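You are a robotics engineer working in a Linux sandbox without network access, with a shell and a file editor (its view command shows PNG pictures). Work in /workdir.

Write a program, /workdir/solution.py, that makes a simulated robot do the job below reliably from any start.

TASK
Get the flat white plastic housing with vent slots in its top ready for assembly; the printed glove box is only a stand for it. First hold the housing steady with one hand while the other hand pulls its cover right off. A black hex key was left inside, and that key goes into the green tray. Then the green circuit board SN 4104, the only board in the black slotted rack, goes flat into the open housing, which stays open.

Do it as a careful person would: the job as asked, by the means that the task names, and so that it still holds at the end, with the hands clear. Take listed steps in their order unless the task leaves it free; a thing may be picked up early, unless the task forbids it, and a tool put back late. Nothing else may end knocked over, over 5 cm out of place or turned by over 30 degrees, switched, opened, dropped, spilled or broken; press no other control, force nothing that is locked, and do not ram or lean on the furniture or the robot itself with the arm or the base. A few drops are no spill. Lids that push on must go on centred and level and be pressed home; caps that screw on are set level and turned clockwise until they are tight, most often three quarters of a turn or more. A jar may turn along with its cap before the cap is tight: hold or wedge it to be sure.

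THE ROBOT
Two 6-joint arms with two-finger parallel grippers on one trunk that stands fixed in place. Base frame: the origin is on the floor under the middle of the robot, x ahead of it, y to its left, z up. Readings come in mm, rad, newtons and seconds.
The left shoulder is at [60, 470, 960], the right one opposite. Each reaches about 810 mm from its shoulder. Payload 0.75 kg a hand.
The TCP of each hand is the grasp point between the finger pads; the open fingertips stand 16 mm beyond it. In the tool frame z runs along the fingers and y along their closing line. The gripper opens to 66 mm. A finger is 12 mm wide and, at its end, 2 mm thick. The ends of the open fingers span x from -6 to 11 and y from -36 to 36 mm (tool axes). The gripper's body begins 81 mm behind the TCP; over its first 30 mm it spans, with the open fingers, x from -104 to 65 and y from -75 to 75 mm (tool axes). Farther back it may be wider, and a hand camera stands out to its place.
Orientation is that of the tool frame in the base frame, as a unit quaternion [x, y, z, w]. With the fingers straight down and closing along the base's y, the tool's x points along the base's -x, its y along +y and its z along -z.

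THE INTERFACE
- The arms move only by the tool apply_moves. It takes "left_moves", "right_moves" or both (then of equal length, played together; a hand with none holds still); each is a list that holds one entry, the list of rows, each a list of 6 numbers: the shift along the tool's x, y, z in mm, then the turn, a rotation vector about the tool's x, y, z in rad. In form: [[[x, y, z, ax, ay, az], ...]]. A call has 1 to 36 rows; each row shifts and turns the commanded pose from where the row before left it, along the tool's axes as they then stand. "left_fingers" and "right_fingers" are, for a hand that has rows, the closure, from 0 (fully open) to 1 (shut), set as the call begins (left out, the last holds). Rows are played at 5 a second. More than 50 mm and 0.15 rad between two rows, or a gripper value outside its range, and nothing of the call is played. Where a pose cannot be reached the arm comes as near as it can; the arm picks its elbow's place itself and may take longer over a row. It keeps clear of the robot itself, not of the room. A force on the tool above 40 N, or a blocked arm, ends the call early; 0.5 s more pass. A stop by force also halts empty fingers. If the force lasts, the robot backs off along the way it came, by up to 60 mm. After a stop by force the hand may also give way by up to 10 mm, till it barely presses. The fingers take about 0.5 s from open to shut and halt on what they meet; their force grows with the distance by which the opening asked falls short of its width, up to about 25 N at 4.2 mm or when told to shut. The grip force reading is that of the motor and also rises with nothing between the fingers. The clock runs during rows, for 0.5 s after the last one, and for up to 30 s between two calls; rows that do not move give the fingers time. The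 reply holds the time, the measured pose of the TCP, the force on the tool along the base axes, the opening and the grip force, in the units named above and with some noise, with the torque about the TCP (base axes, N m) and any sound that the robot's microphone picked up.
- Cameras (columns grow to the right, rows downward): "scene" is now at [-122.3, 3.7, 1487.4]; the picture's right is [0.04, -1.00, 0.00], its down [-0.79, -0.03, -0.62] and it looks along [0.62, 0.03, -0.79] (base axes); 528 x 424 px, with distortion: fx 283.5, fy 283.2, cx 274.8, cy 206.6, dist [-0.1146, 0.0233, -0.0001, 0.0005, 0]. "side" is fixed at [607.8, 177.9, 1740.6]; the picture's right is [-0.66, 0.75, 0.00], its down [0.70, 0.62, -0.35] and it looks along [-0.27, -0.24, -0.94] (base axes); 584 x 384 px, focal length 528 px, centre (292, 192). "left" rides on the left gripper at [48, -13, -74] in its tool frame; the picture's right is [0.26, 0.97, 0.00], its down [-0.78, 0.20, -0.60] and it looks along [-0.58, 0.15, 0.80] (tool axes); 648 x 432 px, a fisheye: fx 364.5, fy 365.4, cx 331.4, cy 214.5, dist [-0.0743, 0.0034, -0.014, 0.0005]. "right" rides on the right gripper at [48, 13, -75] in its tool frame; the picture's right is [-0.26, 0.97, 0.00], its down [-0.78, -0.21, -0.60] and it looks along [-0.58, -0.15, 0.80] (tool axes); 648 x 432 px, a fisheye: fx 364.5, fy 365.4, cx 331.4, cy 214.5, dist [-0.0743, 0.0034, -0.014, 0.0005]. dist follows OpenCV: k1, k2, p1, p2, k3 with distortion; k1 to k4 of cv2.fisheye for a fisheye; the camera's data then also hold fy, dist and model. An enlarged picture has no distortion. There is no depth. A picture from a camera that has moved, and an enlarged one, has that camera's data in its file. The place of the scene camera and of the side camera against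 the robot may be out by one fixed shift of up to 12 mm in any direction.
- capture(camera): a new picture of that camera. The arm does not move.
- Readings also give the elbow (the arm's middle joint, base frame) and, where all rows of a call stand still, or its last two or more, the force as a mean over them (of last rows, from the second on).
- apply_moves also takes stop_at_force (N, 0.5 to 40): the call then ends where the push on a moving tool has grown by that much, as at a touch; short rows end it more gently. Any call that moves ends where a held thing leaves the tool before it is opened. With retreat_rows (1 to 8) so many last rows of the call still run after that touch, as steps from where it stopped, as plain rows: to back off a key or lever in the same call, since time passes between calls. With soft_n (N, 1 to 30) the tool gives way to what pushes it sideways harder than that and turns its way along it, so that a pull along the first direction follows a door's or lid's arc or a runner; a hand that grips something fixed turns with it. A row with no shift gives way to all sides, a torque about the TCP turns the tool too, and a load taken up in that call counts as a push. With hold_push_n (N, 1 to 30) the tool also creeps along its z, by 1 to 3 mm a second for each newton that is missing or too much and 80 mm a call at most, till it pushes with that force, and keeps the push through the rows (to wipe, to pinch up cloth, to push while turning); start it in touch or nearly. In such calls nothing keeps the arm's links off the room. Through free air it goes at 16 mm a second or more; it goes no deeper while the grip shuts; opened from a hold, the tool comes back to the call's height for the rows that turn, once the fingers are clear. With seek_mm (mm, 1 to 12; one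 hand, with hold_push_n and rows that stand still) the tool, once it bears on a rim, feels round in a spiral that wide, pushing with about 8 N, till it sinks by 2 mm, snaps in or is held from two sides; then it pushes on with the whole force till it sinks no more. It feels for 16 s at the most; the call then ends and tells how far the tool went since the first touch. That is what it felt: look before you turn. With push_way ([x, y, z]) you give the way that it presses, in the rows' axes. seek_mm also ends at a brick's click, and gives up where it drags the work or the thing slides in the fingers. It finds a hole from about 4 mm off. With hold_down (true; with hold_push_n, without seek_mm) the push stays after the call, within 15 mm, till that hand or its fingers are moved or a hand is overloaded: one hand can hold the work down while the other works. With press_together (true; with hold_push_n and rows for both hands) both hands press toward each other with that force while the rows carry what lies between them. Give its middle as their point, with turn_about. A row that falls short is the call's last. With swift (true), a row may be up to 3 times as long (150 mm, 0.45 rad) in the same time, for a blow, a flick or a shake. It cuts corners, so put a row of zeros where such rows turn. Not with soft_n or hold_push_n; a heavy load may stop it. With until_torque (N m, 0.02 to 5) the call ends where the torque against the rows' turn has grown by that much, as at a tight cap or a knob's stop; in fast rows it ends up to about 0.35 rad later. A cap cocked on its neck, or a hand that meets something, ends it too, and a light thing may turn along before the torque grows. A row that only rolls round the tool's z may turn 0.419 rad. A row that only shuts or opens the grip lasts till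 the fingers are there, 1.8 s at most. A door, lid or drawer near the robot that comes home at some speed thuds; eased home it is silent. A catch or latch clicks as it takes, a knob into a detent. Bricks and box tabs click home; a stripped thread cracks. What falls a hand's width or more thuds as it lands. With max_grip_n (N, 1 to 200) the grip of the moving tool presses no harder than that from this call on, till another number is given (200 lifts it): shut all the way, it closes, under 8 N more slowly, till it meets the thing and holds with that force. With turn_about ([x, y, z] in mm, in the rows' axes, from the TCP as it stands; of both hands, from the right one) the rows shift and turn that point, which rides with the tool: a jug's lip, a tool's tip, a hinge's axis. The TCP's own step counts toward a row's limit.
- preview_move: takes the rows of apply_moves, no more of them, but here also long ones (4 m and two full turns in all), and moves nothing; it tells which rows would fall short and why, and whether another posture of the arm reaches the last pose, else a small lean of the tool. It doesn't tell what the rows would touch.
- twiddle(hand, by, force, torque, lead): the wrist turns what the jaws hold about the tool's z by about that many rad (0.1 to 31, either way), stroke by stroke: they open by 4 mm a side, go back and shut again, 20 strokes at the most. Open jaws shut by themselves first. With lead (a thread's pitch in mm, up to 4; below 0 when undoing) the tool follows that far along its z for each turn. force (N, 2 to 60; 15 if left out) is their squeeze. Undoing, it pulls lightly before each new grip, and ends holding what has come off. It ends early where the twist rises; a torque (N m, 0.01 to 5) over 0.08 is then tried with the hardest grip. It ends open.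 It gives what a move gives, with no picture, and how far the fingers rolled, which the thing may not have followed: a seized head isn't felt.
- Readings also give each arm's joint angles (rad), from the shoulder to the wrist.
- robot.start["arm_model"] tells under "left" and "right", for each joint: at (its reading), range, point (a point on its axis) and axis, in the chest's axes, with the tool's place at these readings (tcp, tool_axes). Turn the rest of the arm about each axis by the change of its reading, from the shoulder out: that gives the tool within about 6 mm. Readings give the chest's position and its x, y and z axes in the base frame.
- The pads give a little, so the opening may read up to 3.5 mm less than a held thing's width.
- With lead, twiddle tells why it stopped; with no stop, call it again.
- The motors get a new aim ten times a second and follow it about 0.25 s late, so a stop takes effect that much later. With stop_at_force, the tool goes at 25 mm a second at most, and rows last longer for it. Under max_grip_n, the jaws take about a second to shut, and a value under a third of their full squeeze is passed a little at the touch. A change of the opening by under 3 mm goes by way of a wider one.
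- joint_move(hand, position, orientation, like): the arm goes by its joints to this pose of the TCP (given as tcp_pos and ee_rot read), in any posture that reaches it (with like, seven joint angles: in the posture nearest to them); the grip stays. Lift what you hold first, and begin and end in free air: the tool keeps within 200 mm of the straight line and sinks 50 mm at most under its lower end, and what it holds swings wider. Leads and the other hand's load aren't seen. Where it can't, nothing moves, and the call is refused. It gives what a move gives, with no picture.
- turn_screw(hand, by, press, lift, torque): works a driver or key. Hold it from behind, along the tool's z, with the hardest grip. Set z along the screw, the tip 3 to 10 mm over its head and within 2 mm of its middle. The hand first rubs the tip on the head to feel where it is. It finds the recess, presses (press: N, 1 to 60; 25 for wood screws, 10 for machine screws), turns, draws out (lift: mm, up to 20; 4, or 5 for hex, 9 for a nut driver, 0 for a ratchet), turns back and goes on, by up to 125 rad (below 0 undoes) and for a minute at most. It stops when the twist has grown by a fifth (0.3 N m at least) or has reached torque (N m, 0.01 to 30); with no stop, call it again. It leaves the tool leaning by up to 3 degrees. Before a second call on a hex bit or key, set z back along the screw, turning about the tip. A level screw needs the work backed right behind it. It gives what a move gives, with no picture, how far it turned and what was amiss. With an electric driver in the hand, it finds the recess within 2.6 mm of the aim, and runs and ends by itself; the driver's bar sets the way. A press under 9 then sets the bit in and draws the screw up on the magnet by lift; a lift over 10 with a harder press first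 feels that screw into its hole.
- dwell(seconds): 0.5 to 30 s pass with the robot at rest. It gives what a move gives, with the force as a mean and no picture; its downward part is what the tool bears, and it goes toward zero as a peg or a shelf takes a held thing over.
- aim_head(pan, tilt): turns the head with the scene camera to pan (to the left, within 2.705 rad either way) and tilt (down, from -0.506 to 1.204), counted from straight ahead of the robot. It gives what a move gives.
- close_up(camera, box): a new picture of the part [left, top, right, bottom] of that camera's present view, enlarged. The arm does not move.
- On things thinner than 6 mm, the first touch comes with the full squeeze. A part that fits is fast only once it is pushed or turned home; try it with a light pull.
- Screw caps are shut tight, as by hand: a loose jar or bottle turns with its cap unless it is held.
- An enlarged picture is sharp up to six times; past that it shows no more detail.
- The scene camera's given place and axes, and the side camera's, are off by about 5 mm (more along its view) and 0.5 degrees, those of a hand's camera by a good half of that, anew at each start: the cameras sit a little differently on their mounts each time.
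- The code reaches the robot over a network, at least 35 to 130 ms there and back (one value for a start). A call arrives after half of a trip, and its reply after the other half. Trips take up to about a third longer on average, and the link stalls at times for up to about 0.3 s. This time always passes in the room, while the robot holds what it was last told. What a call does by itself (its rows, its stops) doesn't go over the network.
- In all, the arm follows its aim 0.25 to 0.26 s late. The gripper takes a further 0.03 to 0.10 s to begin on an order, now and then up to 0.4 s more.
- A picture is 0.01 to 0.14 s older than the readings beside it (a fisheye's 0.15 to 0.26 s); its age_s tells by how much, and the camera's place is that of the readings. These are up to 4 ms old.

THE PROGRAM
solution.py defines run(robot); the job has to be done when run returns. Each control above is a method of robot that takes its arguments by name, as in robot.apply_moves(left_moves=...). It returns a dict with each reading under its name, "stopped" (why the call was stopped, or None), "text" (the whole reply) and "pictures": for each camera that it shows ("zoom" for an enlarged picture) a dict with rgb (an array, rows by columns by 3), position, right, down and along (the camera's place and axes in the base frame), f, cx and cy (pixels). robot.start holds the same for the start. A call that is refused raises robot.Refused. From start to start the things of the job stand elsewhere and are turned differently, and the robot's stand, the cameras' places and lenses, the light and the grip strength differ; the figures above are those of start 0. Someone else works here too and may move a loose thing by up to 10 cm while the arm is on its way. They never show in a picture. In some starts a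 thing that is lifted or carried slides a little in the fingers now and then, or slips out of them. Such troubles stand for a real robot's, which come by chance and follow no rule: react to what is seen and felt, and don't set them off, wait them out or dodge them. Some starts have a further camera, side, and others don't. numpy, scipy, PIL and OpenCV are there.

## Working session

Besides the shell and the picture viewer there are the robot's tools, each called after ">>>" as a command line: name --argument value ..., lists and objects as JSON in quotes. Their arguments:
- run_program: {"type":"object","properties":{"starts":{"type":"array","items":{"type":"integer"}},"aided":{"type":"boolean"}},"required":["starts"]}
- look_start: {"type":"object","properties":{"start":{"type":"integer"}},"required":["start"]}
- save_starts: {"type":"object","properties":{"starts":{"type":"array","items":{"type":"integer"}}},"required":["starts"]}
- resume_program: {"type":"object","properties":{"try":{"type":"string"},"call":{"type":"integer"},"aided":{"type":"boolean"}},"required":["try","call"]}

Start 0 reads:
time_s: 0.0
left_tcp_pos: [332.6, 121.8, 1001.0]
left_ee_rot: [0.0, 1.0, 0.004, -0.003]
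left_force: [-0.9, -0.5, 0.8]
left_wrist_torque: [-0.01, -0.02, -0.03]
left_opening: 66.2
left_finger_force: 0.0
left_joint angles: [0.908, 0.3, 0.0, 1.365, -0.002, 1.487, 0.906]
left_elbow: [151.4, 354.1, 1230.1]
right_tcp_pos: [295.0, -195.1, 1098.3]
right_ee_rot: [-0.001, 1.0, -0.003, -0.003]
right_force: [-0.3, 0.4, 0.3]
right_wrist_torque: [0.0, 0.02, -0.02]
right_opening: 66.0
right_finger_force: 0.2
right_joint angles: [0.862, 0.023, 0.0, 1.415, 0.002, 1.712, 0.86]
right_elbow: [105.1, -420.5, 1260.2]
chest position: [-0.1, -0.1, 960.1]
chest axes: [[1.0, -0.0002, 0.0], [0.0002, 1.0, 0.0], [0.0, 0.0, 1.0]]
head pan, tilt: [0.044, 0.906]
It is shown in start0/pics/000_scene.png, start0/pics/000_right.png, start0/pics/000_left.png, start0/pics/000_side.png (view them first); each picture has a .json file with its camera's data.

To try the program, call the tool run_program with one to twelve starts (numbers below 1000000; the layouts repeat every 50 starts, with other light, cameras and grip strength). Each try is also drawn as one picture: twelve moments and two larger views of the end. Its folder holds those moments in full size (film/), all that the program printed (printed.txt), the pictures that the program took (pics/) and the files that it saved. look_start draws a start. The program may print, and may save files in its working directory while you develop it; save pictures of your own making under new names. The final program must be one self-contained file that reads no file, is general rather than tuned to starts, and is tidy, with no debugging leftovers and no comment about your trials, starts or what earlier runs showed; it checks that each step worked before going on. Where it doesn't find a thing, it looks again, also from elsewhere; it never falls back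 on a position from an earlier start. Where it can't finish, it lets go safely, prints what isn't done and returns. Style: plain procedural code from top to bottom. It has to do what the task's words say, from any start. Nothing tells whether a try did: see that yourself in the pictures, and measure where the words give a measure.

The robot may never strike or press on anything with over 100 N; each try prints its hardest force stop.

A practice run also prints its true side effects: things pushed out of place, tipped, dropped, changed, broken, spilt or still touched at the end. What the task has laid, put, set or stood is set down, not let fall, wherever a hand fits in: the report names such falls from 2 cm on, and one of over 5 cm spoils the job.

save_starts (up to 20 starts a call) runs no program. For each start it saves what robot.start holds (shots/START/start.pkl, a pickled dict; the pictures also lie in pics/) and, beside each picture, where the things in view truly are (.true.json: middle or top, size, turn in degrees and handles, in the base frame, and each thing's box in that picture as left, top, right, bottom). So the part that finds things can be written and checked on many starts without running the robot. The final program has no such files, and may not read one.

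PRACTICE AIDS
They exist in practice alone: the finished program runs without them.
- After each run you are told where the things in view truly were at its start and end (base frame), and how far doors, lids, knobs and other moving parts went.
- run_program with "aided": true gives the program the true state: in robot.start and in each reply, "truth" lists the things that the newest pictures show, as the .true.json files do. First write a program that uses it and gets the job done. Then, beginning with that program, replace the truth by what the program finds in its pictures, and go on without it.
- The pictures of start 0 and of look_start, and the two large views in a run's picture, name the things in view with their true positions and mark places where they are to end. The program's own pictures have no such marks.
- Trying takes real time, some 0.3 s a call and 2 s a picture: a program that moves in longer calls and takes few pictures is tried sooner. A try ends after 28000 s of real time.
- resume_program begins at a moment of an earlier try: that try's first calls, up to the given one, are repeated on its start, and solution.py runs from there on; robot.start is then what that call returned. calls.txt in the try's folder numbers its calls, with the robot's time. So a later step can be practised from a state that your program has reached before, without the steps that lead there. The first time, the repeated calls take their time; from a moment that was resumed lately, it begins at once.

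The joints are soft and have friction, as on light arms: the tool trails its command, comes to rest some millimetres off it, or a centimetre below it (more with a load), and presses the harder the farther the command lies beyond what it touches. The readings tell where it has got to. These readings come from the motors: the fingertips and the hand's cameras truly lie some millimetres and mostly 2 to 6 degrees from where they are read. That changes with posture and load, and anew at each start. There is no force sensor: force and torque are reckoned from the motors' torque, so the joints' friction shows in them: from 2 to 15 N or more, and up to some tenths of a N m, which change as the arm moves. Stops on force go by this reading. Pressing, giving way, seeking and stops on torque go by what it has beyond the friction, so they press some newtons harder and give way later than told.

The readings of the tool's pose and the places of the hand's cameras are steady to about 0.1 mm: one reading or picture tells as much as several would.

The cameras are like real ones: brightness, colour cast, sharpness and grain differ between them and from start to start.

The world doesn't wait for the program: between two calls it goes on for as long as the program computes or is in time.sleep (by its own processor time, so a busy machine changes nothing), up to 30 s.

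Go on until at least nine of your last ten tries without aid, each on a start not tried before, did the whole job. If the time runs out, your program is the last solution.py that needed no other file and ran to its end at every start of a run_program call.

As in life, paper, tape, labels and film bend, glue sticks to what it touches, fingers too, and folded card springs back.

```bash
cd /workdir; ls -laR . | head -50; for f in start0/pics/*.json; do echo $f; cat $f; echo; done; nproc; free -g; python3 -c "import cv2, scipy, numpy; print(cv2.__version__, scipy.__version__, numpy.__version__)"; pip list 2>/dev/null
```

```text
.:
total 16
drwxr-xr-x  4 agent agent 4096 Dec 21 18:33 .
drwxr-xr-x 22 root  root  4096 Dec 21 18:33 ..
drwxr-xr-x  2 agent agent 4096 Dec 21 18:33 pics
drwxr-xr-x  3 agent agent 4096 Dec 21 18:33 start0

./pics:
total 8
drwxr-xr-x 2 agent agent 4096 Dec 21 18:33 .
drwxr-xr-x 4 agent agent 4096 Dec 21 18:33 ..

./start0:
total 12
drwxr-xr-x 3 agent agent 4096 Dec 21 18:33 .
drwxr-xr-x 4 agent agent 4096 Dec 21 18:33 ..
drwxr-xr-x 2 agent agent 4096 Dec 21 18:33 pics

./start0/pics:
total 1352
drwxr-xr-x 2 agent agent   4096 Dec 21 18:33 .
drwxr-xr-x 3 agent agent   4096 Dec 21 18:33 ..
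-rw-r--r-- 1 agent agent    272 Jan  1  1970 000_left.json
-rw-r--r-- 1 agent agent 359840 Jan  1  1970 000_left.png
-rw-r--r-- 1 agent agent    271 Jan  1  1970 000_right.json
-rw-r--r-- 1 agent agent 359754 Jan  1  1970 000_right.png
-rw-r--r-- 1 agent agent    273 Jan  1  1970 000_scene.json
-rw-r--r-- 1 agent agent 316730 Jan  1  1970 000_scene.png
-rw-r--r-- 1 agent agent    195 Jan  1  1970 000_side.json
-rw-r--r-- 1 agent agent 317333 Jan  1  1970 000_side.png
start0/pics/000_left.json
{"position": [285.0, 108.7, 1074.3], "right": [-0.2551, 0.9669, 0.0112], "down": [0.7785, 0.1986, 0.5953], "along": [0.5733, 0.1606, -0.8034], "f": 364.5, "cx": 331.4, "cy": 214.5, "fy": 365.4, "dist": [-0.0743, 0.0034, -0.014, 0.0005], "model": "fisheye", "age_s": 0.247}
start0/pics/000_right.json
{"position": [248.0, -182.1, 1174.5], "right": [0.255, 0.967, -0.0073], "down": [0.78, -0.2012, 0.5925], "along": [0.5715, -0.1568, -0.8054], "f": 364.5, "cx": 331.4, "cy": 214.5, "fy": 365.4, "dist": [-0.0743, 0.0034, -0.014, 0.0005], "model": "fisheye", "age_s": 0.239}
start0/pics/000_scene.json
{"position": [-122.3, 3.7, 1487.4], "right": [0.0433, -0.9991, 0.0], "down": [-0.7863, -0.0341, -0.6169], "along": [0.6163, 0.0267, -0.787], "f": 283.5, "cx": 274.8, "cy": 206.6, "fy": 283.2, "dist": [-0.1146, 0.0233, -0.0001, 0.0005, 0], "model": "radial", "age_s": 0.032}
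start0/pics/000_side.json
{"position": [607.8, 177.9, 1740.6], "right": [-0.6628, 0.7488, 0.0], "down": [0.7001, 0.6197, -0.3548], "along": [-0.2657, -0.2351, -0.935], "f": 527.5, "cx": 292.0, "cy": 192.0, "age_s": 0.019}
2
               total        used        free      shared  buff/cache   available
Mem:               3           0           3           0           0           3
Swap:              0           0           0
4.12.0 1.16.1 2.3.5
```

View /workdir/start0/pics/000_scene.png

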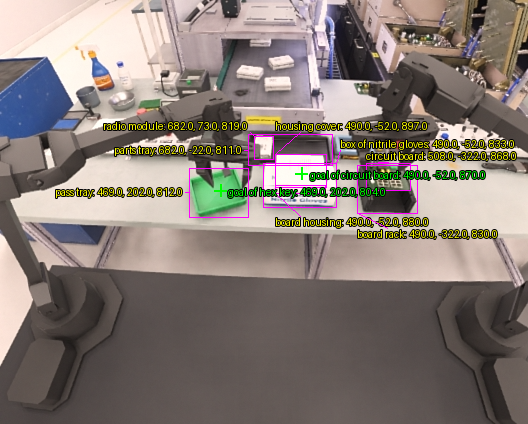

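View /workdir/start0/pics/000_right.png

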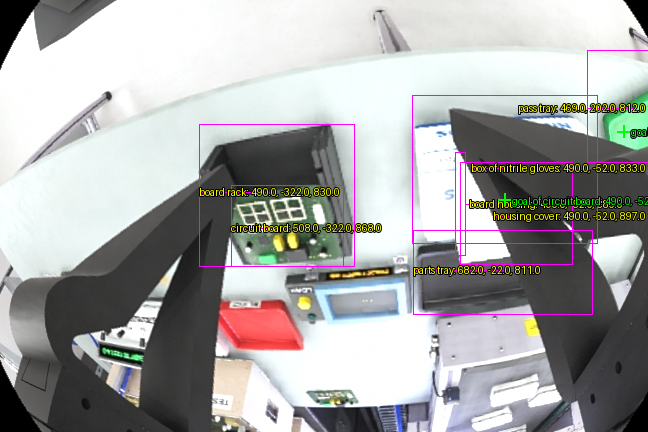

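View /workdir/start0/pics/000_left.png

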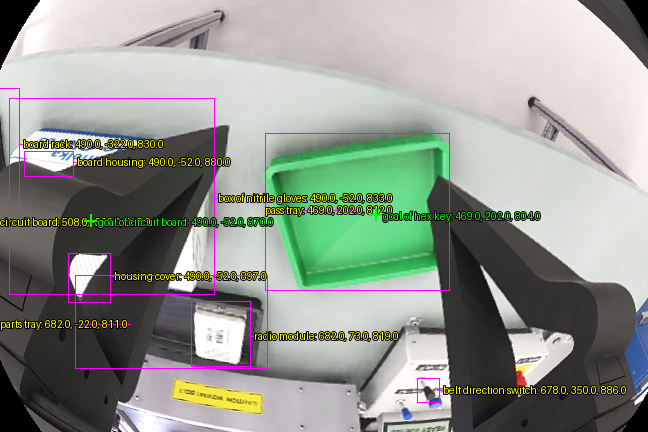

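View /workdir/start0/pics/000_side.png

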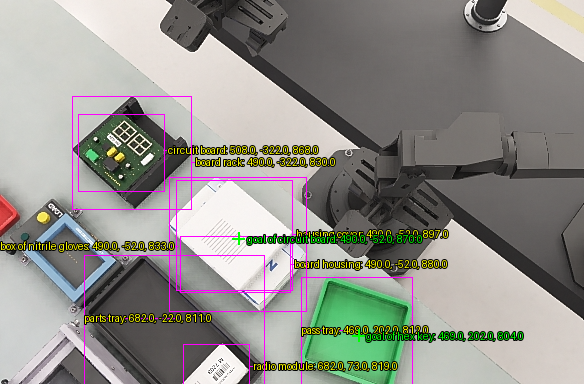

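>>> save_starts --starts '[0,1,2,3,4,5,6,7,8,9,10,11,12,13,14,15,16,17,18,19]'

```text
shots/0: start.pkl, pics/000_scene.true.json, pics/000_right.true.json, pics/000_left.true.json, pics/000_side.true.json
shots/1: start.pkl, pics/000_scene.true.json, pics/000_right.true.json, pics/000_left.true.json, pics/000_side.true.json
shots/2: start.pkl, pics/000_scene.true.json, pics/000_right.true.json, pics/000_left.true.json, pics/000_side.true.json
shots/3: start.pkl, pics/000_scene.true.json, pics/000_right.true.json, pics/000_left.true.json, pics/000_side.true.json
shots/4: start.pkl, pics/000_scene.true.json, pics/000_right.true.json, pics/000_left.true.json, pics/000_side.true.json
shots/5: start.pkl, pics/000_scene.true.json, pics/000_right.true.json, pics/000_left.true.json, pics/000_side.true.json
shots/6: start.pkl, pics/000_scene.true.json, pics/000_right.true.json, pics/000_left.true.json, pics/000_side.true.json
shots/7: start.pkl, pics/000_scene.true.json, pics/000_right.true.json, pics/000_left.true.json, pics/000_side.true.json
shots/8: start.pkl, pics/000_scene.true.json, pics/000_right.true.json, pics/000_left.true.json, pics/000_side.true.json
shots/9: start.pkl, pics/000_scene.true.json, pics/000_right.true.json, pics/000_left.true.json, pics/000_side.true.json
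shots/10: start.pkl, pics/000_scene.true.json, pics/000_right.true.json, pics/000_left.true.json, pics/000_side.true.json
shots/11: start.pkl, pics/000_scene.true.json, pics/000_right.true.json, pics/000_left.true.json, pics/000_side.true.json
shots/12: start.pkl, pics/000_scene.true.json, pics/000_right.true.json, pics/000_left.true.json, pics/000_side.true.json
shots/13: start.pkl, pics/000_scene.true.json, pics/000_right.true.json, pics/000_left.true.json, pics/000_side.true.json
shots/14: start.pkl, pics/000_scene.true.json, pics/000_right.true.json, pics/000_left.true.json, pics/000_side.true.json
shots/15: start.pkl, pics/000_scene.true.json, pics/000_right.true.json, pics/000_left.true.json, pics/000_side.true.json
shots/16: start.pkl, pics/000_scene.true.json, pics/000_right.true.json, pics/000_left.true.json, pics/000_side.true.json
shots/17: start.pkl, pics/000_scene.true.json, pics/000_right.true.json, pics/000_left.true.json, pics/000_side.true.json
shots/18: start.pkl, pics/000_scene.true.json, pics/000_right.true.json, pics/000_left.true.json, pics/000_side.true.json
shots/19: start.pkl, pics/000_scene.true.json, pics/000_right.true.json, pics/000_left.true.json, pics/000_side.true.json
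```

>>> save_starts --starts '[20,21,22,23,24,25,26,27,28,29,30,31,32,33,34,35,36,37,38,39]'

```text
shots/20: start.pkl, pics/000_scene.true.json, pics/000_right.true.json, pics/000_left.true.json, pics/000_side.true.json
shots/21: start.pkl, pics/000_scene.true.json, pics/000_right.true.json, pics/000_left.true.json, pics/000_side.true.json
shots/22: start.pkl, pics/000_scene.true.json, pics/000_right.true.json, pics/000_left.true.json, pics/000_side.true.json
shots/23: start.pkl, pics/000_scene.true.json, pics/000_right.true.json, pics/000_left.true.json, pics/000_side.true.json
shots/24: start.pkl, pics/000_scene.true.json, pics/000_right.true.json, pics/000_left.true.json, pics/000_side.true.json
shots/25: start.pkl, pics/000_scene.true.json, pics/000_right.true.json, pics/000_left.true.json, pics/000_side.true.json
shots/26: start.pkl, pics/000_scene.true.json, pics/000_right.true.json, pics/000_left.true.json, pics/000_side.true.json
shots/27: start.pkl, pics/000_scene.true.json, pics/000_right.true.json, pics/000_left.true.json, pics/000_side.true.json
shots/28: start.pkl, pics/000_scene.true.json, pics/000_right.true.json, pics/000_left.true.json, pics/000_side.true.json
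shots/29: start.pkl, pics/000_scene.true.json, pics/000_right.true.json, pics/000_left.true.json, pics/000_side.true.json
shots/30: start.pkl, pics/000_scene.true.json, pics/000_right.true.json, pics/000_left.true.json, pics/000_side.true.json
shots/31: start.pkl, pics/000_scene.true.json, pics/000_right.true.json, pics/000_left.true.json, pics/000_side.true.json
shots/32: start.pkl, pics/000_scene.true.json, pics/000_right.true.json, pics/000_left.true.json, pics/000_side.true.json
shots/33: start.pkl, pics/000_scene.true.json, pics/000_right.true.json, pics/000_left.true.json, pics/000_side.true.json
shots/34: start.pkl, pics/000_scene.true.json, pics/000_right.true.json, pics/000_left.true.json, pics/000_side.true.json
shots/35: start.pkl, pics/000_scene.true.json, pics/000_right.true.json, pics/000_left.true.json, pics/000_side.true.json
shots/36: start.pkl, pics/000_scene.true.json, pics/000_right.true.json, pics/000_left.true.json, pics/000_side.true.json
shots/37: start.pkl, pics/000_scene.true.json, pics/000_right.true.json, pics/000_left.true.json, pics/000_side.true.json
shots/38: start.pkl, pics/000_scene.true.json, pics/000_right.true.json, pics/000_left.true.json, pics/000_side.true.json
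shots/39: start.pkl, pics/000_scene.true.json, pics/000_right.true.json, pics/000_left.true.json, pics/000_side.true.json
```

```bash
cd /workdir; ls -R shots/0; cat shots/0/pics/000_scene.true.json; echo; python3 -c "
import pickle,numpy as np
s=pickle.load(open('shots/0/start.pkl','rb'))
for k,v in s.items():
    if k=='pictures':
        for c,p in v.items(): print(c,{a:(b if a!='rgb' else b.shape) for a,b in p.items()})
    else: print(k,':',v)
"
```

```text
shots/0:
pics
start.pkl

shots/0/pics:
000_left.json
000_left.png
000_left.true.json
000_right.json
000_right.png
000_right.true.json
000_scene.json
000_scene.png
000_scene.true.json
000_side.json
000_side.png
000_side.true.json
{"time_s": 0.0, "things": [{"name": "board housing", "centre": [490.0, -52.0, 880.0], "size": [143.0, 128.0, 28.0], "yaw": -90.0, "tilt": 0, "foot_top_z": [866.0, 894.0], "box": [275, 185, 325, 193]}, {"name": "green pass tray", "top": [469.0, 202.0, 804.0], "size": [135.0, 140.0], "yaw": 23.0}, {"name": "circuit board", "centre": [508.0, -322.0, 868.0], "size": [125.0, 110.0, 17.0], "yaw": -90.0, "tilt": 0, "foot_top_z": [860.0, 877.0], "box": [366, 163, 410, 190]}, {"name": "near housing well", "top": [490.0, -52.0, 870.0], "size": [135.0, 120.0], "yaw": -90.0}, {"name": "pass tray", "centre": [469.0, 202.0, 812.0], "size": [145.0, 150.0, 25.0], "yaw": 23.0, "tilt": 0, "foot_top_z": [800.0, 825.0], "box": [189, 168, 248, 217]}, {"name": "housing cover", "centre": [490.0, -52.0, 897.0], "size": [143.0, 128.0, 6.0], "yaw": -90.0, "tilt": 0, "foot_top_z": [894.0, 900.0], "box": [275, 154, 326, 187]}, {"name": "box of nitrile gloves", "centre": [490.0, -52.0, 833.0], "size": [215.0, 122.0, 66.0], "yaw": -90.0, "tilt": 0, "foot_top_z": [800.0, 866.0], "box": [263, 163, 336, 207]}, {"name":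 "board rack", "centre": [490.0, -322.0, 830.0], "size": [146.0, 150.0, 60.0], "yaw": -90.0, "tilt": 0, "foot_top_z": [800.0, 860.0], "box": [357, 165, 417, 213]}, {"name": "radio module", "centre": [682.0, 73.0, 819.0], "size": [100.0, 62.0, 30.0], "yaw": -2.0, "tilt": 0, "foot_top_z": [804.0, 834.0], "box": [254, 136, 273, 159]}, {"name": "belt direction switch", "centre": [678.0, 350.0, 886.0], "handles": [[676.0, 350.0, 891.0]], "moves": "turns", "axis": [0.0, 1.0, 0.0], "pivot": [690.0, 350.0, 860.0], "now": -25.0, "shut_open": [-25.0, 25.0]}, {"name": "parts tray", "centre": [682.0, -22.0, 811.0], "size": [290.0, 135.0, 22.0], "yaw": -90.0, "tilt": 0, "foot_top_z": [800.0, 822.0], "box": [248, 134, 332, 165]}]}
stopped : None
text : time_s: 0.0
left_tcp_pos: [332.6, 121.8, 1001.0]
left_ee_rot: [0.0, 1.0, 0.004, -0.003]
left_force: [-0.9, -0.5, 0.8]
left_wrist_torque: [-0.01, -0.02, -0.03]
left_opening: 66.2
left_finger_force: 0.0
left_joint angles: [0.908, 0.3, 0.0, 1.365, -0.002, 1.487, 0.906]
left_elbow: [151.4, 354.1, 1230.1]
right_tcp_pos: [295.0, -195.1, 1098.3]
right_ee_rot: [-0.001, 1.0, -0.003, -0.003]
right_force: [-0.3, 0.4, 0.3]
right_wrist_torque: [0.0, 0.02, -0.02]
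right_opening: 66.0
right_finger_force: 0.2
right_joint angles: [0.862, 0.023, 0.0, 1.415, 0.002, 1.712, 0.86]
right_elbow: [105.1, -420.5, 1260.2]
chest position: [-0.1, -0.1, 960.1]
chest axes: [[1.0, -0.0002, 0.0], [0.0002, 1.0, 0.0], [0.0, 0.0, 1.0]]
head pan, tilt: [0.044, 0.906]
time_s : 0.0
left_tcp_pos : [332.6, 121.8, 1001.0]
left_ee_rot : [0.0, 1.0, 0.004, -0.003]
left_force : [-0.9, -0.5, 0.8]
left_wrist_torque : [-0.01, -0.02, -0.03]
left_opening : 66.2
left_finger_force : 0.0
left_joint angles : [0.908, 0.3, 0.0, 1.365, -0.002, 1.487, 0.906]
left_elbow : [151.4, 354.1, 1230.1]
right_tcp_pos : [295.0, -195.1, 1098.3]
right_ee_rot : [-0.001, 1.0, -0.003, -0.003]
right_force : [-0.3, 0.4, 0.3]
right_wrist_torque : [0.0, 0.02, -0.02]
right_opening : 66.0
right_finger_force : 0.2
right_joint angles : [0.862, 0.023, 0.0, 1.415, 0.002, 1.712, 0.86]
right_elbow : [105.1, -420.5, 1260.2]
chest position : [-0.1, -0.1, 960.1]
chest axes : [[1.0, -0.0002, 0.0], [0.0002, 1.0, 0.0], [0.0, 0.0, 1.0]]
head pan, tilt : [0.044, 0.906]
scene {'position': array([-122.3,    3.7, 1487.4]), 'right': array([ 0.0433, -0.9991,  0.    ]), 'down': array([-0.7863, -0.0341, -0.6169]), 'along': array([ 0.6163,  0.0267, -0.787 ]), 'f': 283.5, 'cx': 274.8, 'cy': 206.6, 'fy': 283.2, 'dist': array([-1.146e-01,  2.330e-02, -1.000e-04,  5.000e-04,  0.000e+00]), 'model': 'radial', 'age_s': 0.032, 'rgb': (424, 528, 3)}
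right {'position': array([ 248. , -182.1, 1174.5]), 'right': array([ 0.255 ,  0.967 , -0.0073]), 'down': array([ 0.78  , -0.2012,  0.5925]), 'along': array([ 0.5715, -0.1568, -0.8054]), 'f': 364.5, 'cx': 331.4, 'cy': 214.5, 'fy': 365.4, 'dist': array([-0.0743,  0.0034, -0.014 ,  0.0005]), 'model': 'fisheye', 'age_s': 0.239, 'rgb': (432, 648, 3)}
left {'position': array([ 285. ,  108.7, 1074.3]), 'right': array([-0.2551,  0.9669,  0.0112]), 'down': array([0.7785, 0.1986, 0.5953]), 'along': array([ 0.5733,  0.1606, -0.8034]), 'f': 364.5, 'cx': 331.4, 'cy': 214.5, 'fy': 365.4, 'dist': array([-0.0743,  0.0034, -0.014 ,  0.0005]), 'model': 'fisheye', 'age_s': 0.247, 'rgb': (432, 648, 3)}
side {'position': array([ 607.8,  177.9, 1740.6]), 'right': array([-0.6628,  0.7488,  0.    ]), 'down': array([ 0.7001,  0.6197, -0.3548]), 'along': array([-0.2657, -0.2351, -0.935 ]), 'f': 527.5, 'cx': 292.0, 'cy': 192.0, 'age_s': 0.019, 'rgb': (384, 584, 3)}
arm_model : {'left': {'at': [0.90705, 0.29967, 0.0, 1.36572, -0.00122, 1.48667, 0.90565], 'range': [[-3.05433, 3.05433], [-1.81514, 1.22173], [0.0, 0.0], [0.03491, 3.10669], [-3.05433, 3.05433], [-1.8326, 2.19911], [-3.05433, 3.05433]], 'point': [[60.0, 470.0, -48.0], [60.0, 470.0, 0.0], [60.0, 470.0, 0.0], [149.6, 355.4, 269.1], [272.3, 198.6, 250.2], [333.6, 120.2, 240.8], [333.0, 121.1, 136.0]], 'axis': [[0.0, 0.0, -1.0], [0.7877, 0.6161, 0.0], [0.0, 0.0, 0.0], [0.7877, 0.6161, 0.0], [-0.6133, 0.7842, 0.0944], [0.7878, 0.616, 0.0012], [0.0054, -0.0089, 0.9999]], 'slides': [False, False, False, False, False, False, False], 'tcp': [332.6, 122.0, 41.0], 'tool_axes': [[-1.0, 0.0006, 0.0046], [0.0007, 1.0, 0.0089], [-0.0046, 0.0089, -1.0]]}, 'right': {'at': [0.86272, 0.02304, 0.0, 1.41616, 0.00175, 1.71304, 0.86062], 'range': [[-3.05433,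 3.05433], [-1.81514, 1.22173], [0.0, 0.0], [0.03491, 3.10669], [-3.05433, 3.05433], [-1.8326, 2.19911], [-3.05433, 3.05433]], 'point': [[60.0, -470.0, -48.1], [60.0, -470.0, 0.0], [60.0, -470.0, 0.0], [103.2, -419.5, 298.5], [232.2, -268.9, 324.8], [296.7, -193.6, 337.9], [295.8, -194.3, 233.2]], 'axis': [[0.0, 0.0, 1.0], [-0.7596, 0.6504, 0.0], [0.0, 0.0, 0.0], [-0.7596, 0.6504, 0.0], [0.6448, 0.753, 0.1311], [-0.7597, 0.6502, 0.0017], [-0.0082, -0.007, -0.9999]], 'slides': [False, False, False, False, False, False, False], 'tcp': [295.1, -195.0, 138.2], 'tool_axes': [[-1.0, -0.0014, 0.0074], [-0.0014, 1.0, -0.007], [-0.0074, -0.007, -0.9999]]}}
```

```bash
cd /workdir; cat > tl.py <<'E'
import json,pickle,glob,numpy as np
def truth(s):
    T={}
    for f in glob.glob(f'/workdir/shots/{s}/pics/*.true.json'):
        for t in json.load(open(f))['things']: T[t['name']]=t
    return T
def start(s): return pickle.load(open(f'/workdir/shots/{s}/start.pkl','rb'))
E
python3 -c "
from tl import *
names=set()
for s in range(40):
    T=truth(s); names|=set(T)
    def f(n):
        t=T.get(n)
        if not t: return None
        return (t['centre'],t['size'],t['yaw'],t['tilt'])
    print(s,'H',*f('board housing'),'| G',*f('box of nitrile gloves'),'| R',*f('board rack'),'| B',*f('circuit board'),'| T',*f('pass tray'))
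print(names)
" | sed 's/\.0//g'
```

```text
0 H [490, -52, 880] [143, 128, 28] -90 0 | G [490, -52, 833] [215, 122, 66] -90 0 | R [490, -322, 830] [146, 150, 60] -90 0 | B [508, -322, 868] [125, 110, 17] -90 0 | T [469, 202, 812] [145, 150, 25] 23 0
1 H [490, 113, 880] [143, 128, 28] -90 0 | G [490, 113, 833] [215, 122, 66] -90 0 | R [490, -157, 830] [146, 150, 60] -90 0 | B [509, -157, 868] [125, 110, 17] -90 0 | T [462, 392, 812] [145, 150, 25] -137 0
2 H [440, -6, 880] [143, 128, 28] -90 0 | G [440, -6, 833] [215, 122, 66] -90 0 | R [440, -276, 830] [146, 150, 60] -90 0 | B [458, -276, 868] [125, 110, 17] -90 0 | T [375, 289, 812] [145, 150, 25] 171 0
3 H [440, 8, 880] [143, 128, 28] -90 0 | G [440, 8, 833] [215, 122, 66] -90 0 | R [440, -262, 830] [146, 150, 60] -90 0 | B [458, -262, 868] [125, 110, 17] -90 0 | T [439, 261, 812] [145, 150, 25] -46 0
4 H [390, -107, 880] [143, 128, 28] -90 0 | G [390, -107, 833] [215, 122, 66] -90 0 | R [390, -377, 830] [146, 150, 60] -90 0 | B [408, -377, 868] [125, 110, 17] -90 0 | T [521, 165, 812] [145, 150, 25] 179 0
5 H [440, -55, 880] [143, 128, 28] -90 0 | G [440, -55, 833] [215, 122, 66] -90 0 | R [440, -325, 830] [146, 150, 60] -90 0 | B [458, -325, 868] [125, 110, 17] -90 0 | T [429, 244, 812] [145, 150, 25] 96 0
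6 H [440, 120, 880] [143, 128, 28] -90 0 | G [440, 120, 833] [215, 122, 66] -90 0 | R [440, -150, 830] [146, 150, 60] -90 0 | B [458, -150, 868] [125, 110, 17] -90 0 | T [446, 426, 812] [145, 150, 25] -179 0
7 H [354, 50, 880] [143, 128, 28] -90 0 | G [354, 50, 833] [215, 122, 66] -90 0 | R [354, -220, 830] [146, 150, 60] -90 0 | B [383, -219, 814] [125, 110, 17] 2 0 | T [391, 336, 812] [145, 150, 25] 105 0
8 H [460, 50, 880] [143, 128, 28] -90 0 | G [460, 50, 833] [215, 122, 66] -90 0 | R [460, -220, 830] [146, 150, 60] -90 0 | B [478, -220, 868] [125, 110, 17] -90 0 | T [433, 307, 812] [145, 150, 25] 53 0
9 H [390, 42, 880] [143, 128, 28] -90 0 | G [390, 42, 833] [215, 122, 66] -90 0 | R [390, -228, 830] [146, 150, 60] -90 0 | B [408, -228, 868] [125, 110, 17] -90 0 | T [328, 276, 812] [145, 150, 25] 176 0
10 H [440, -66, 880] [143, 128, 28] -90 0 | G [440, -66, 833] [215, 122, 66] -90 0 | R [440, -336, 830] [146, 150, 60] -90 0 | B [458, -336, 868] [125, 110, 17] -90 0 | T [378, 230, 812] [145, 150, 25] -61 0
11 H [440, 54, 880] [143, 128, 28] -90 0 | G [440, 54, 833] [215, 122, 66] -90 0 | R [440, -216, 830] [146, 150, 60] -90 0 | B [459, -216, 868] [125, 110, 17] -90 0 | T [371, 302, 812] [145, 150, 25] 173 0
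12 H [521, 100, 880] [143, 128, 28] -90 0 | G [521, 100, 833] [215, 122, 66] -90 0 | R [521, -170, 830] [146, 150, 60] -90 0 | B [539, -170, 868] [125, 110, 17] -90 0 | T [518, 351, 812] [145, 150, 25] 72 0
13 H [390, 139, 880] [143, 128, 28] -90 0 | G [390, 139, 833] [215, 122, 66] -90 0 | R [390, -131, 830] [146, 150, 60] -90 0 | B [409, -131, 868] [125, 110, 17] -90 0 | T [369, 375, 812] [145, 150, 25] -10 0
14 H [340, -74, 880] [143, 128, 28] -90 0 | G [340, -74, 833] [215, 122, 66] -90 0 | R [340, -344, 830] [146, 150, 60] -90 0 | B [499, -290, 808] [125, 110, 17] 54 0 | T [317, 232, 812] [145, 150, 25] 17 0
15 H [490, 74, 880] [143, 128, 28] -90 0 | G [490, 74, 833] [215, 122, 66] -90 0 | R [490, -196, 830] [146, 150, 60] -90 0 | B [509, -196, 868] [125, 110, 17] -90 0 | T [433, 346, 812] [145, 150, 25] 76 0
16 H [490, 1, 880] [143, 128, 28] -90 0 | G [490, 1, 833] [215, 122, 66] -90 0 | R [490, -269, 830] [146, 150, 60] -90 0 | B [509, -269, 868] [125, 110, 17] -90 0 | T [452, 324, 812] [145, 150, 25] 45 0
17 H [390, 124, 880] [143, 128, 28] -90 0 | G [390, 124, 833] [215, 122, 66] -90 0 | R [390, -146, 830] [146, 150, 60] -90 0 | B [408, -146, 868] [125, 110, 17] -90 0 | T [375, 356, 812] [145, 150, 25] 137 0
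18 H [367, 100, 880] [143, 128, 28] -90 0 | G [367, 100, 833] [215, 122, 66] -90 0 | R [367, -170, 830] [146, 150, 60] -90 0 | B [519, -124, 808] [125, 110, 17] 64 0 | T [444, 389, 812] [145, 150, 25] -23 0
19 H [490, 43, 880] [143, 128, 28] -90 0 | G [490, 43, 833] [215, 122, 66] -90 0 | R [490, -227, 830] [146, 150, 60] -90 0 | B [509, -227, 868] [125, 110, 17] -90 0 | T [525, 288, 812] [145, 150, 25] 178 0
20 H [440, 81, 880] [143, 128, 28] -90 0 | G [440, 81, 833] [215, 122, 66] -90 0 | R [440, -189, 830] [146, 150, 60] -90 0 | B [459, -189, 868] [125, 110, 17] -90 0 | T [447, 316, 812] [145, 150, 25] 147 0
21 H [390, 111, 880] [143, 128, 28] -90 0 | G [390, 111, 833] [215, 122, 66] -90 0 | R [390, -159, 830] [146, 150, 60] -90 0 | B [408, -159, 868] [125, 110, 17] -90 0 | T [390, 352, 812] [145, 150, 25] 49 0
22 H [440, 104, 880] [143, 128, 28] -90 0 | G [440, 104, 833] [215, 122, 66] -90 0 | R [440, -166, 830] [146, 150, 60] -90 0 | B [458, -166, 868] [125, 110, 17] -90 0 | T [452, 418, 812] [145, 150, 25] -5 0
23 H [340, 50, 880] [143, 128, 28] -90 0 | G [340, 50, 833] [215, 122, 66] -90 0 | R [340, -220, 830] [146, 150, 60] -90 0 | B [359, -220, 868] [125, 110, 17] -90 0 | T [338, 277, 812] [145, 150, 25] 123 0
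24 H [440, -4, 880] [143, 128, 28] -90 0 | G [440, -4, 833] [215, 122, 66] -90 0 | R [440, -274, 830] [146, 150, 60] -90 0 | B [458, -274, 868] [125, 110, 17] -90 0 | T [429, 322, 812] [145, 150, 25] -127 0
25 H [374, 50, 880] [143, 128, 28] -90 0 | G [374, 50, 833] [215, 122, 66] -90 0 | R [374, -220, 830] [146, 150, 60] -90 0 | B [516, -239, 808] [125, 110, 17] 179 0 | T [447, 363, 812] [145, 150, 25] 147 0
26 H [490, 95, 880] [143, 128, 28] -90 0 | G [490, 95, 833] [215, 122, 66] -90 0 | R [490, -175, 830] [146, 150, 60] -90 0 | B [493, -176, 814] [125, 110, 17] 1 0 | T [526, 406, 812] [145, 150, 25] 48 0
27 H [359, 50, 880] [143, 128, 28] -90 0 | G [359, 50, 833] [215, 122, 66] -90 0 | R [359, -220, 830] [146, 150, 60] -90 0 | B [377, -220, 868] [125, 110, 17] -90 0 | T [364, 295, 812] [145, 150, 25] 13 0
28 H [440, 98, 880] [143, 128, 28] -90 0 | G [440, 98, 833] [215, 122, 66] -90 0 | R [440, -172, 830] [146, 150, 60] -90 0 | B [458, -172, 868] [125, 110, 17] -90 0 | T [425, 409, 812] [145, 150, 25] -27 0
29 H [390, 134, 880] [143, 128, 28] -90 0 | G [390, 134, 833] [215, 122, 66] -90 0 | R [390, -136, 830] [146, 150, 60] -90 0 | B [439, -274, 808] [125, 110, 17] -92 0 | T [369, 404, 812] [145, 150, 25] -58 0
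30 H [440, 49, 880] [143, 128, 28] -90 0 | G [440, 49, 833] [215, 122, 66] -90 0 | R [440, -221, 830] [146, 150, 60] -90 0 | B [459, -221, 868] [125, 110, 17] -90 0 | T [408, 267, 812] [145, 150, 25] -15 0
31 H [440, 10, 880] [143, 128, 28] -90 0 | G [440, 10, 833] [215, 122, 66] -90 0 | R [440, -260, 830] [146, 150, 60] -90 0 | B [416, -263, 814] [125, 110, 17] 0 0 | T [411, 267, 812] [145, 150, 25] -155 0
32 H [378, 50, 880] [143, 128, 28] -90 0 | G [378, 50, 833] [215, 122, 66] -90 0 | R [378, -220, 830] [146, 150, 60] -90 0 | B [351, -218, 814] [125, 110, 17] 0 0 | T [403, 308, 812] [145, 150, 25] -90 0
33 H [417, 50, 880] [143, 128, 28] -90 0 | G [417, 50, 833] [215, 122, 66] -90 0 | R [417, -220, 830] [146, 150, 60] -90 0 | B [436, -220, 868] [125, 110, 17] -90 0 | T [478, 343, 812] [145, 150, 25] 177 0
34 H [440, 54, 880] [143, 128, 28] -90 0 | G [440, 54, 833] [215, 122, 66] -90 0 | R [440, -216, 830] [146, 150, 60] -90 0 | B [459, -216, 868] [125, 110, 17] -90 0 | T [450, 287, 812] [145, 150, 25] -74 0
35 H [490, 2, 880] [143, 128, 28] -90 0 | G [490, 2, 833] [215, 122, 66] -90 0 | R [490, -268, 830] [146, 150, 60] -90 0 | B [509, -268, 868] [125, 110, 17] -90 0 | T [438, 307, 812] [145, 150, 25] -62 0
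36 H [440, -7, 880] [143, 128, 28] -90 0 | G [440, -7, 833] [215, 122, 66] -90 0 | R [440, -277, 830] [146, 150, 60] -90 0 | B [458, -277, 868] [125, 110, 17] -90 0 | T [430, 289, 812] [145, 150, 25] 160 0
37 H [310, 50, 880] [143, 128, 28] -90 0 | G [310, 50, 833] [215, 122, 66] -90 0 | R [310, -220, 830] [146, 150, 60] -90 0 | B [329, -220, 868] [125, 110, 17] -90 0 | T [327, 333, 812] [145, 150, 25] -13 0
38 H [390, 94, 880] [143, 128, 28] -90 0 | G [390, 94, 833] [215, 122, 66] -90 0 | R [390, -176, 830] [146, 150, 60] -90 0 | B [408, -176, 868] [125, 110, 17] -90 0 | T [435, 392, 812] [145, 150, 25] -175 0
39 H [390, -53, 880] [143, 128, 28] -90 0 | G [390, -53, 833] [215, 122, 66] -90 0 | R [390, -323, 830] [146, 150, 60] -90 0 | B [408, -323, 868] [125, 110, 17] -90 0 | T [341, 250, 812] [145, 150, 25] 141 0
{'board housing', 'pass tray', 'belt start button', 'belt speed dial', 'belt direction switch', 'housing cover', 'reset button', 'main switch', 'board rack', 'green pass tray', 'firmware button', 'shuttle switch', 'box of nitrile gloves', 'parts tray', 'belt stop button', 'near housing well', 'radio module', 'circuit board'}
```

```bash
cd /workdir; python3 -c "
from tl import *
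from PIL import Image
for cam in ['scene','side']:
    ims=[start(s)['pictures'][cam]['rgb'] for s in range(12)]
    h=max(i.shape[0] for i in ims); w=max(i.shape[1] for i in ims)
    M=np.zeros((h*4,w*3,3),np.uint8)
    for k,i in enumerate(ims): M[k//3*h:k//3*h+i.shape[0],k%3*w:k%3*w+i.shape[1]]=i
    Image.fromarray(M).save(f'm_{cam}.png')
for s in range(40):
    S=start(s); p=S['pictures']
    print(s,S['left_tcp_pos'],S['right_tcp_pos'],S['chest position'],S['head pan, tilt'],p['scene']['position'],p['scene']['rgb'].shape,p['scene']['f'],p['left']['rgb'].shape,p['left']['f'],p['left'].get('model'), p['side']['position'] if 'side' in p else None)
"
```

```text
0 [332.6, 121.8, 1001.0] [295.0, -195.1, 1098.3] [-0.1, -0.1, 960.1] [0.044, 0.906] [-122.3    3.7 1487.4] (424, 528, 3) 283.5 (432, 648, 3) 364.5 fisheye [ 607.8  177.9 1740.6]
1 [301.4, 186.4, 1101.2] [284.0, -55.7, 1046.0] [-0.1, -0.1, 960.0] [0.347, 0.67] [-114.7   33.4 1509.1] (424, 528, 3) 250.9 (432, 648, 3) 364.5 fisheye [ 202.8 1241.6 1371.5]
2 [338.2, 104.9, 1000.0] [329.9, -128.9, 1001.5] [-0.1, 0.0, 959.8] [0.086, 0.768] [-114.1    8.  1499.6] (424, 528, 3) 270.5 (432, 648, 3) 364.5 fisheye [ 306.5 1143.9 1380.6]
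3 [270.1, 106.4, 1065.4] [336.1, -111.6, 1029.9] [0.0, 0.0, 960.0] [-0.052, 0.965] [-126.4   -4.2 1482.4] (424, 528, 3) 252.7 (432, 648, 3) 364.5 fisheye [ 793.2  689.3 1160.3]
4 [285.8, 49.7, 1051.7] [353.8, -223.1, 1034.1] [0.1, -0.1, 959.9] [-0.059, 0.848] [-118.6   -5.2 1492.3] (424, 528, 3) 321.5 (432, 648, 3) 364.5 fisheye [ 553.6  643.4 1269.4]
5 [341.2, 95.2, 1022.7] [344.2, -238.0, 1096.2] [-0.1, 0.1, 959.9] [0.098, 0.785] [-115.1    9.1 1498. ] (424, 528, 3) 281.4 (432, 648, 3) 364.5 fisheye [ 255.2  765.6 1203.3]
6 [304.6, 287.4, 1088.6] [283.2, -63.2, 1068.3] [0.0, 0.0, 960.1] [0.063, 0.981] [-127.6    5.  1481.2] (424, 528, 3) 268.1 (432, 648, 3) 364.5 fisheye [1113.1  310.  1279.5]
7 [296.6, 194.2, 1136.6] [339.8, -98.4, 1042.4] [-0.2, -0.0, 959.9] [0.171, 1.068] [-135.3   12.4 1474.6] (424, 528, 3) 312.2 (432, 648, 3) 364.5 fisheye [ 848.2 1065.3 1333.2]
8 [318.8, 154.4, 1043.3] [279.1, -77.0, 1079.3] [0.1, -0.0, 959.8] [0.024, 0.965] [-126.4    2.  1482.5] (424, 528, 3) 320.7 (432, 648, 3) 364.5 fisheye [ 734.  -657.4 1163.7]
9 [347.5, 233.2, 1076.4] [330.5, -126.3, 1001.3] [-0.0, -0.0, 960.1] [0.068, 0.824] [-117.1    6.2 1494.6] (424, 528, 3) 321.3 (432, 648, 3) 364.5 fisheye [ 144.5  805.3 1212.4]
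10 [281.1, 71.5, 1051.8] [302.3, -185.2, 1076.6] [-0.0, -0.0, 960.0] [0.03, 1.023] [-130.8    2.3 1477.9] (424, 528, 3) 308.7 (432, 648, 3) 364.5 fisheye [ 385.8  764.9 1261.1]
11 [316.3, 158.7, 1048.7] [341.5, -92.2, 1037.4] [0.1, 0.0, 960.1] [0.063, 0.949] [-125.4    5.2 1483.7] (424, 528, 3) 248.9 (432, 648, 3) 364.5 fisheye [1008.3  398.9 1275.1]
12 [307.4, 176.9, 1110.7] [281.5, -69.5, 1054.8] [0.0, 0.0, 960.0] [0.236, 0.618] [-109.3   23.4 1514.3] (424, 528, 3) 245.4 (432, 648, 3) 364.5 fisheye [ 693.7  839.6 1215.4]
13 [360.4, 335.6, 1090.9] [290.4, -3.6, 1065.4] [-0.2, -0.0, 960.0] [0.112, 1.058] [-133.8    8.2 1475.3] (424, 528, 3) 298.0 (432, 648, 3) 364.5 fisheye [1010.6  377.8 1275.9]
14 [336.7, 109.8, 1000.5] [301.0, -186.3, 1104.6] [0.1, -0.0, 960.1] [-0.063, 0.833] [-117.6   -5.6 1493.8] (424, 528, 3) 304.0 (432, 648, 3) 364.5 fisheye [ 176.4  821.2 1207.9]
15 [364.5, 205.7, 1048.4] [332.8, -120.8, 1036.7] [-0.1, 0.2, 960.0] [0.213, 0.951] [-127.2   17.2 1483.6] (424, 528, 3) 261.4 (432, 648, 3) 364.5 fisheye [ 405.6  295.8 1785.9]
16 [329.7, 129.9, 1033.6] [315.9, -160.4, 1107.5] [0.0, 0.2, 960.0] [-0.093, 0.99] [-128.5   -7.3 1480.4] (424, 528, 3) 245.1 (432, 648, 3) 364.5 fisheye [ 387.9 -746.3 1320.6]
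17 [403.9, 399.2, 1053.1] [351.3, -41.6, 999.5] [0.1, -0.1, 960.0] [0.12, 0.749] [-113.4   11.4 1501.4] (424, 528, 3) 302.4 (432, 648, 3) 364.5 fisheye [ 648.5 -591.1 1164.7]
18 [396.0, 344.6, 1073.5] [352.5, -30.6, 998.8] [0.0, 0.2, 960.1] [0.386, 0.66] [-115.5   37.1 1510. ] (424, 528, 3) 257.7 (432, 648, 3) 364.5 fisheye [ 673.9  922.8 1218.3]
19 [318.1, 154.9, 1038.9] [334.0, -116.9, 1000.8] [-0.1, 0.2, 960.2] [-0.024, 0.613] [-106.3   -2.4 1514.7] (424, 528, 3) 276.9 (432, 648, 3) 364.5 fisheye [1142.   181.8 1285.5]
20 [360.0, 259.5, 1037.9] [345.6, -78.2, 999.9] [-0.0, -0.1, 959.8] [0.243, 0.911] [-125.    20.2 1486.8] (424, 528, 3) 290.8 (432, 648, 3) 364.5 fisheye [1094.1  -97.3 1278.1]
21 [359.4, 339.0, 1102.0] [344.6, -81.4, 999.7] [0.1, 0.1, 960.0] [0.098, 0.763] [-113.9    9.2 1500.1] (424, 528, 3) 310.1 (432, 648, 3) 364.5 fisheye [ 524.6  830.3 1300.2]
22 [285.0, 211.2, 1128.8] [352.4, -27.1, 998.8] [-0.0, -0.1, 959.9] [0.225, 0.866] [-121.8   19.5 1490.8] (424, 528, 3) 317.3 (432, 648, 3) 364.5 fisheye [ 377.   923.1 1259.8]
23 [293.3, 199.4, 1119.6] [339.7, -97.4, 999.7] [0.1, -0.2, 960.0] [0.026, 0.897] [-121.7    2.2 1488. ] (424, 528, 3) 279.4 (432, 648, 3) 364.5 fisheye [ 445.   788.5 1234.6]
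24 [309.6, 172.2, 1095.0] [329.9, -128.0, 1000.7] [-0.0, 0.0, 960.1] [0.037, 1.019] [-130.5    2.9 1478.3] (424, 528, 3) 259.9 (432, 648, 3) 364.5 fisheye [ 359.8 -744.3 1317.1]
25 [368.0, 199.4, 1038.0] [276.6, -87.3, 1081.2] [-0.1, 0.1, 960.0] [0.094, 0.941] [-125.     7.8 1484.5] (424, 528, 3) 295.2 (432, 648, 3) 364.5 fisheye [ 752.3 1215.1 1328.4]
26 [360.6, 212.6, 1053.3] [347.6, -65.1, 1009.5] [0.1, -0.1, 959.9] [0.185, 0.771] [-115.4   17.2 1499.4] (424, 528, 3) 252.4 (432, 648, 3) 364.5 fisheye [ 620.4  -48.9 1784.8]
27 [302.9, 184.5, 1130.2] [276.0, -89.8, 1066.8] [0.0, 0.0, 959.9] [-0.072, 0.953] [-125.7   -5.8 1483.5] (424, 528, 3) 244.8 (432, 648, 3) 364.5 fisheye [ 354.7 -739.2 1167.2]
28 [327.3, 260.8, 1120.6] [350.2, -51.2, 1020.8] [-0.1, -0.0, 960.3] [0.236, 0.688] [-112.3   22.8 1507.3] (424, 528, 3) 288.9 (432, 648, 3) 364.5 fisheye [ 508.9  935.6 1205.4]
29 [441.6, 397.2, 1022.0] [288.5, -26.5, 1040.7] [0.1, 0.2, 960.0] [0.094, 0.897] [-122.     8.1 1488.2] (424, 528, 3) 290.4 (432, 648, 3) 364.5 fisheye [  640.3 -1063.4  1416. ]
30 [308.8, 174.4, 1059.2] [336.0, -112.0, 1031.6] [-0.1, 0.0, 960.0] [0.068, 0.913] [-122.9    5.8 1486.8] (424, 528, 3) 266.3 (432, 648, 3) 364.5 fisheye [ 295.5  822.2 1164. ]
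31 [333.9, 118.6, 1041.0] [270.8, -104.4, 1067.9] [0.0, 0.1, 959.9] [0.127, 0.955] [-126.2   10.4 1483.3] (424, 528, 3) 258.6 (432, 648, 3) 364.5 fisheye [1087.4 -120.6 1298.1]
32 [340.4, 243.6, 1055.1] [280.9, -72.4, 1075.0] [-0.1, -0.1, 960.0] [-0.047, 0.784] [-114.7   -4.3 1498.1] (424, 528, 3) 254.6 (432, 648, 3) 364.5 fisheye [ 599.5 -632.4 1290.4]
33 [310.4, 171.4, 1060.7] [337.8, -106.3, 1000.2] [-0.1, -0.0, 960.1] [0.03, 0.775] [-114.1    2.7 1499. ] (424, 528, 3) 308.0 (432, 648, 3) 364.5 fisheye [  42.7 1130.3 1373.8]
34 [312.1, 167.7, 1067.3] [345.3, -76.9, 1020.8] [0.0, 0.0, 960.2] [-0.061, 0.719] [-111.3   -6.  1504.3] (424, 528, 3) 321.5 (432, 648, 3) 364.5 fisheye [ 453.9  823.1 1173.8]
35 [324.0, 144.3, 1001.3] [316.3, -159.3, 1048.6] [0.1, -0.1, 960.0] [0.171, 0.979] [-128.6   13.5 1481.3] (424, 528, 3) 266.9 (432, 648, 3) 364.5 fisheye [ 345.6  860.5 1200.1]
36 [338.3, 104.1, 999.7] [269.5, -107.4, 1070.8] [-0.1, 0.0, 960.0] [-0.066, 0.668] [-108.8   -6.5 1509.2] (424, 528, 3) 271.5 (432, 648, 3) 364.5 fisheye [ 166.9 -751.4 1260.4]
37 [398.7, 300.1, 1057.6] [342.1, -90.6, 1000.6] [0.1, 0.0, 959.9] [0.019, 1.136] [-1.3990e+02  1.2000e+00  1.4698e+03] (424, 528, 3) 266.2 (432, 648, 3) 364.5 fisheye [  49.6   47.7 1783.1]
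38 [317.5, 272.8, 1127.7] [350.5, -46.3, 999.5] [-0.0, 0.1, 960.0] [0.161, 0.744] [-113.6   15.2 1501.9] (424, 528, 3) 261.8 (432, 648, 3) 364.5 fisheye [ 590.1 -648.4 1157. ]
39 [276.6, 87.9, 1057.6] [312.7, -166.5, 1046.6] [0.2, 0.0, 960.1] [-0.037, 0.878] [-120.4   -3.1 1489.7] (424, 528, 3) 323.6 (432, 648, 3) 364.5 fisheye [ 105.2  769.9 1259.2]
```

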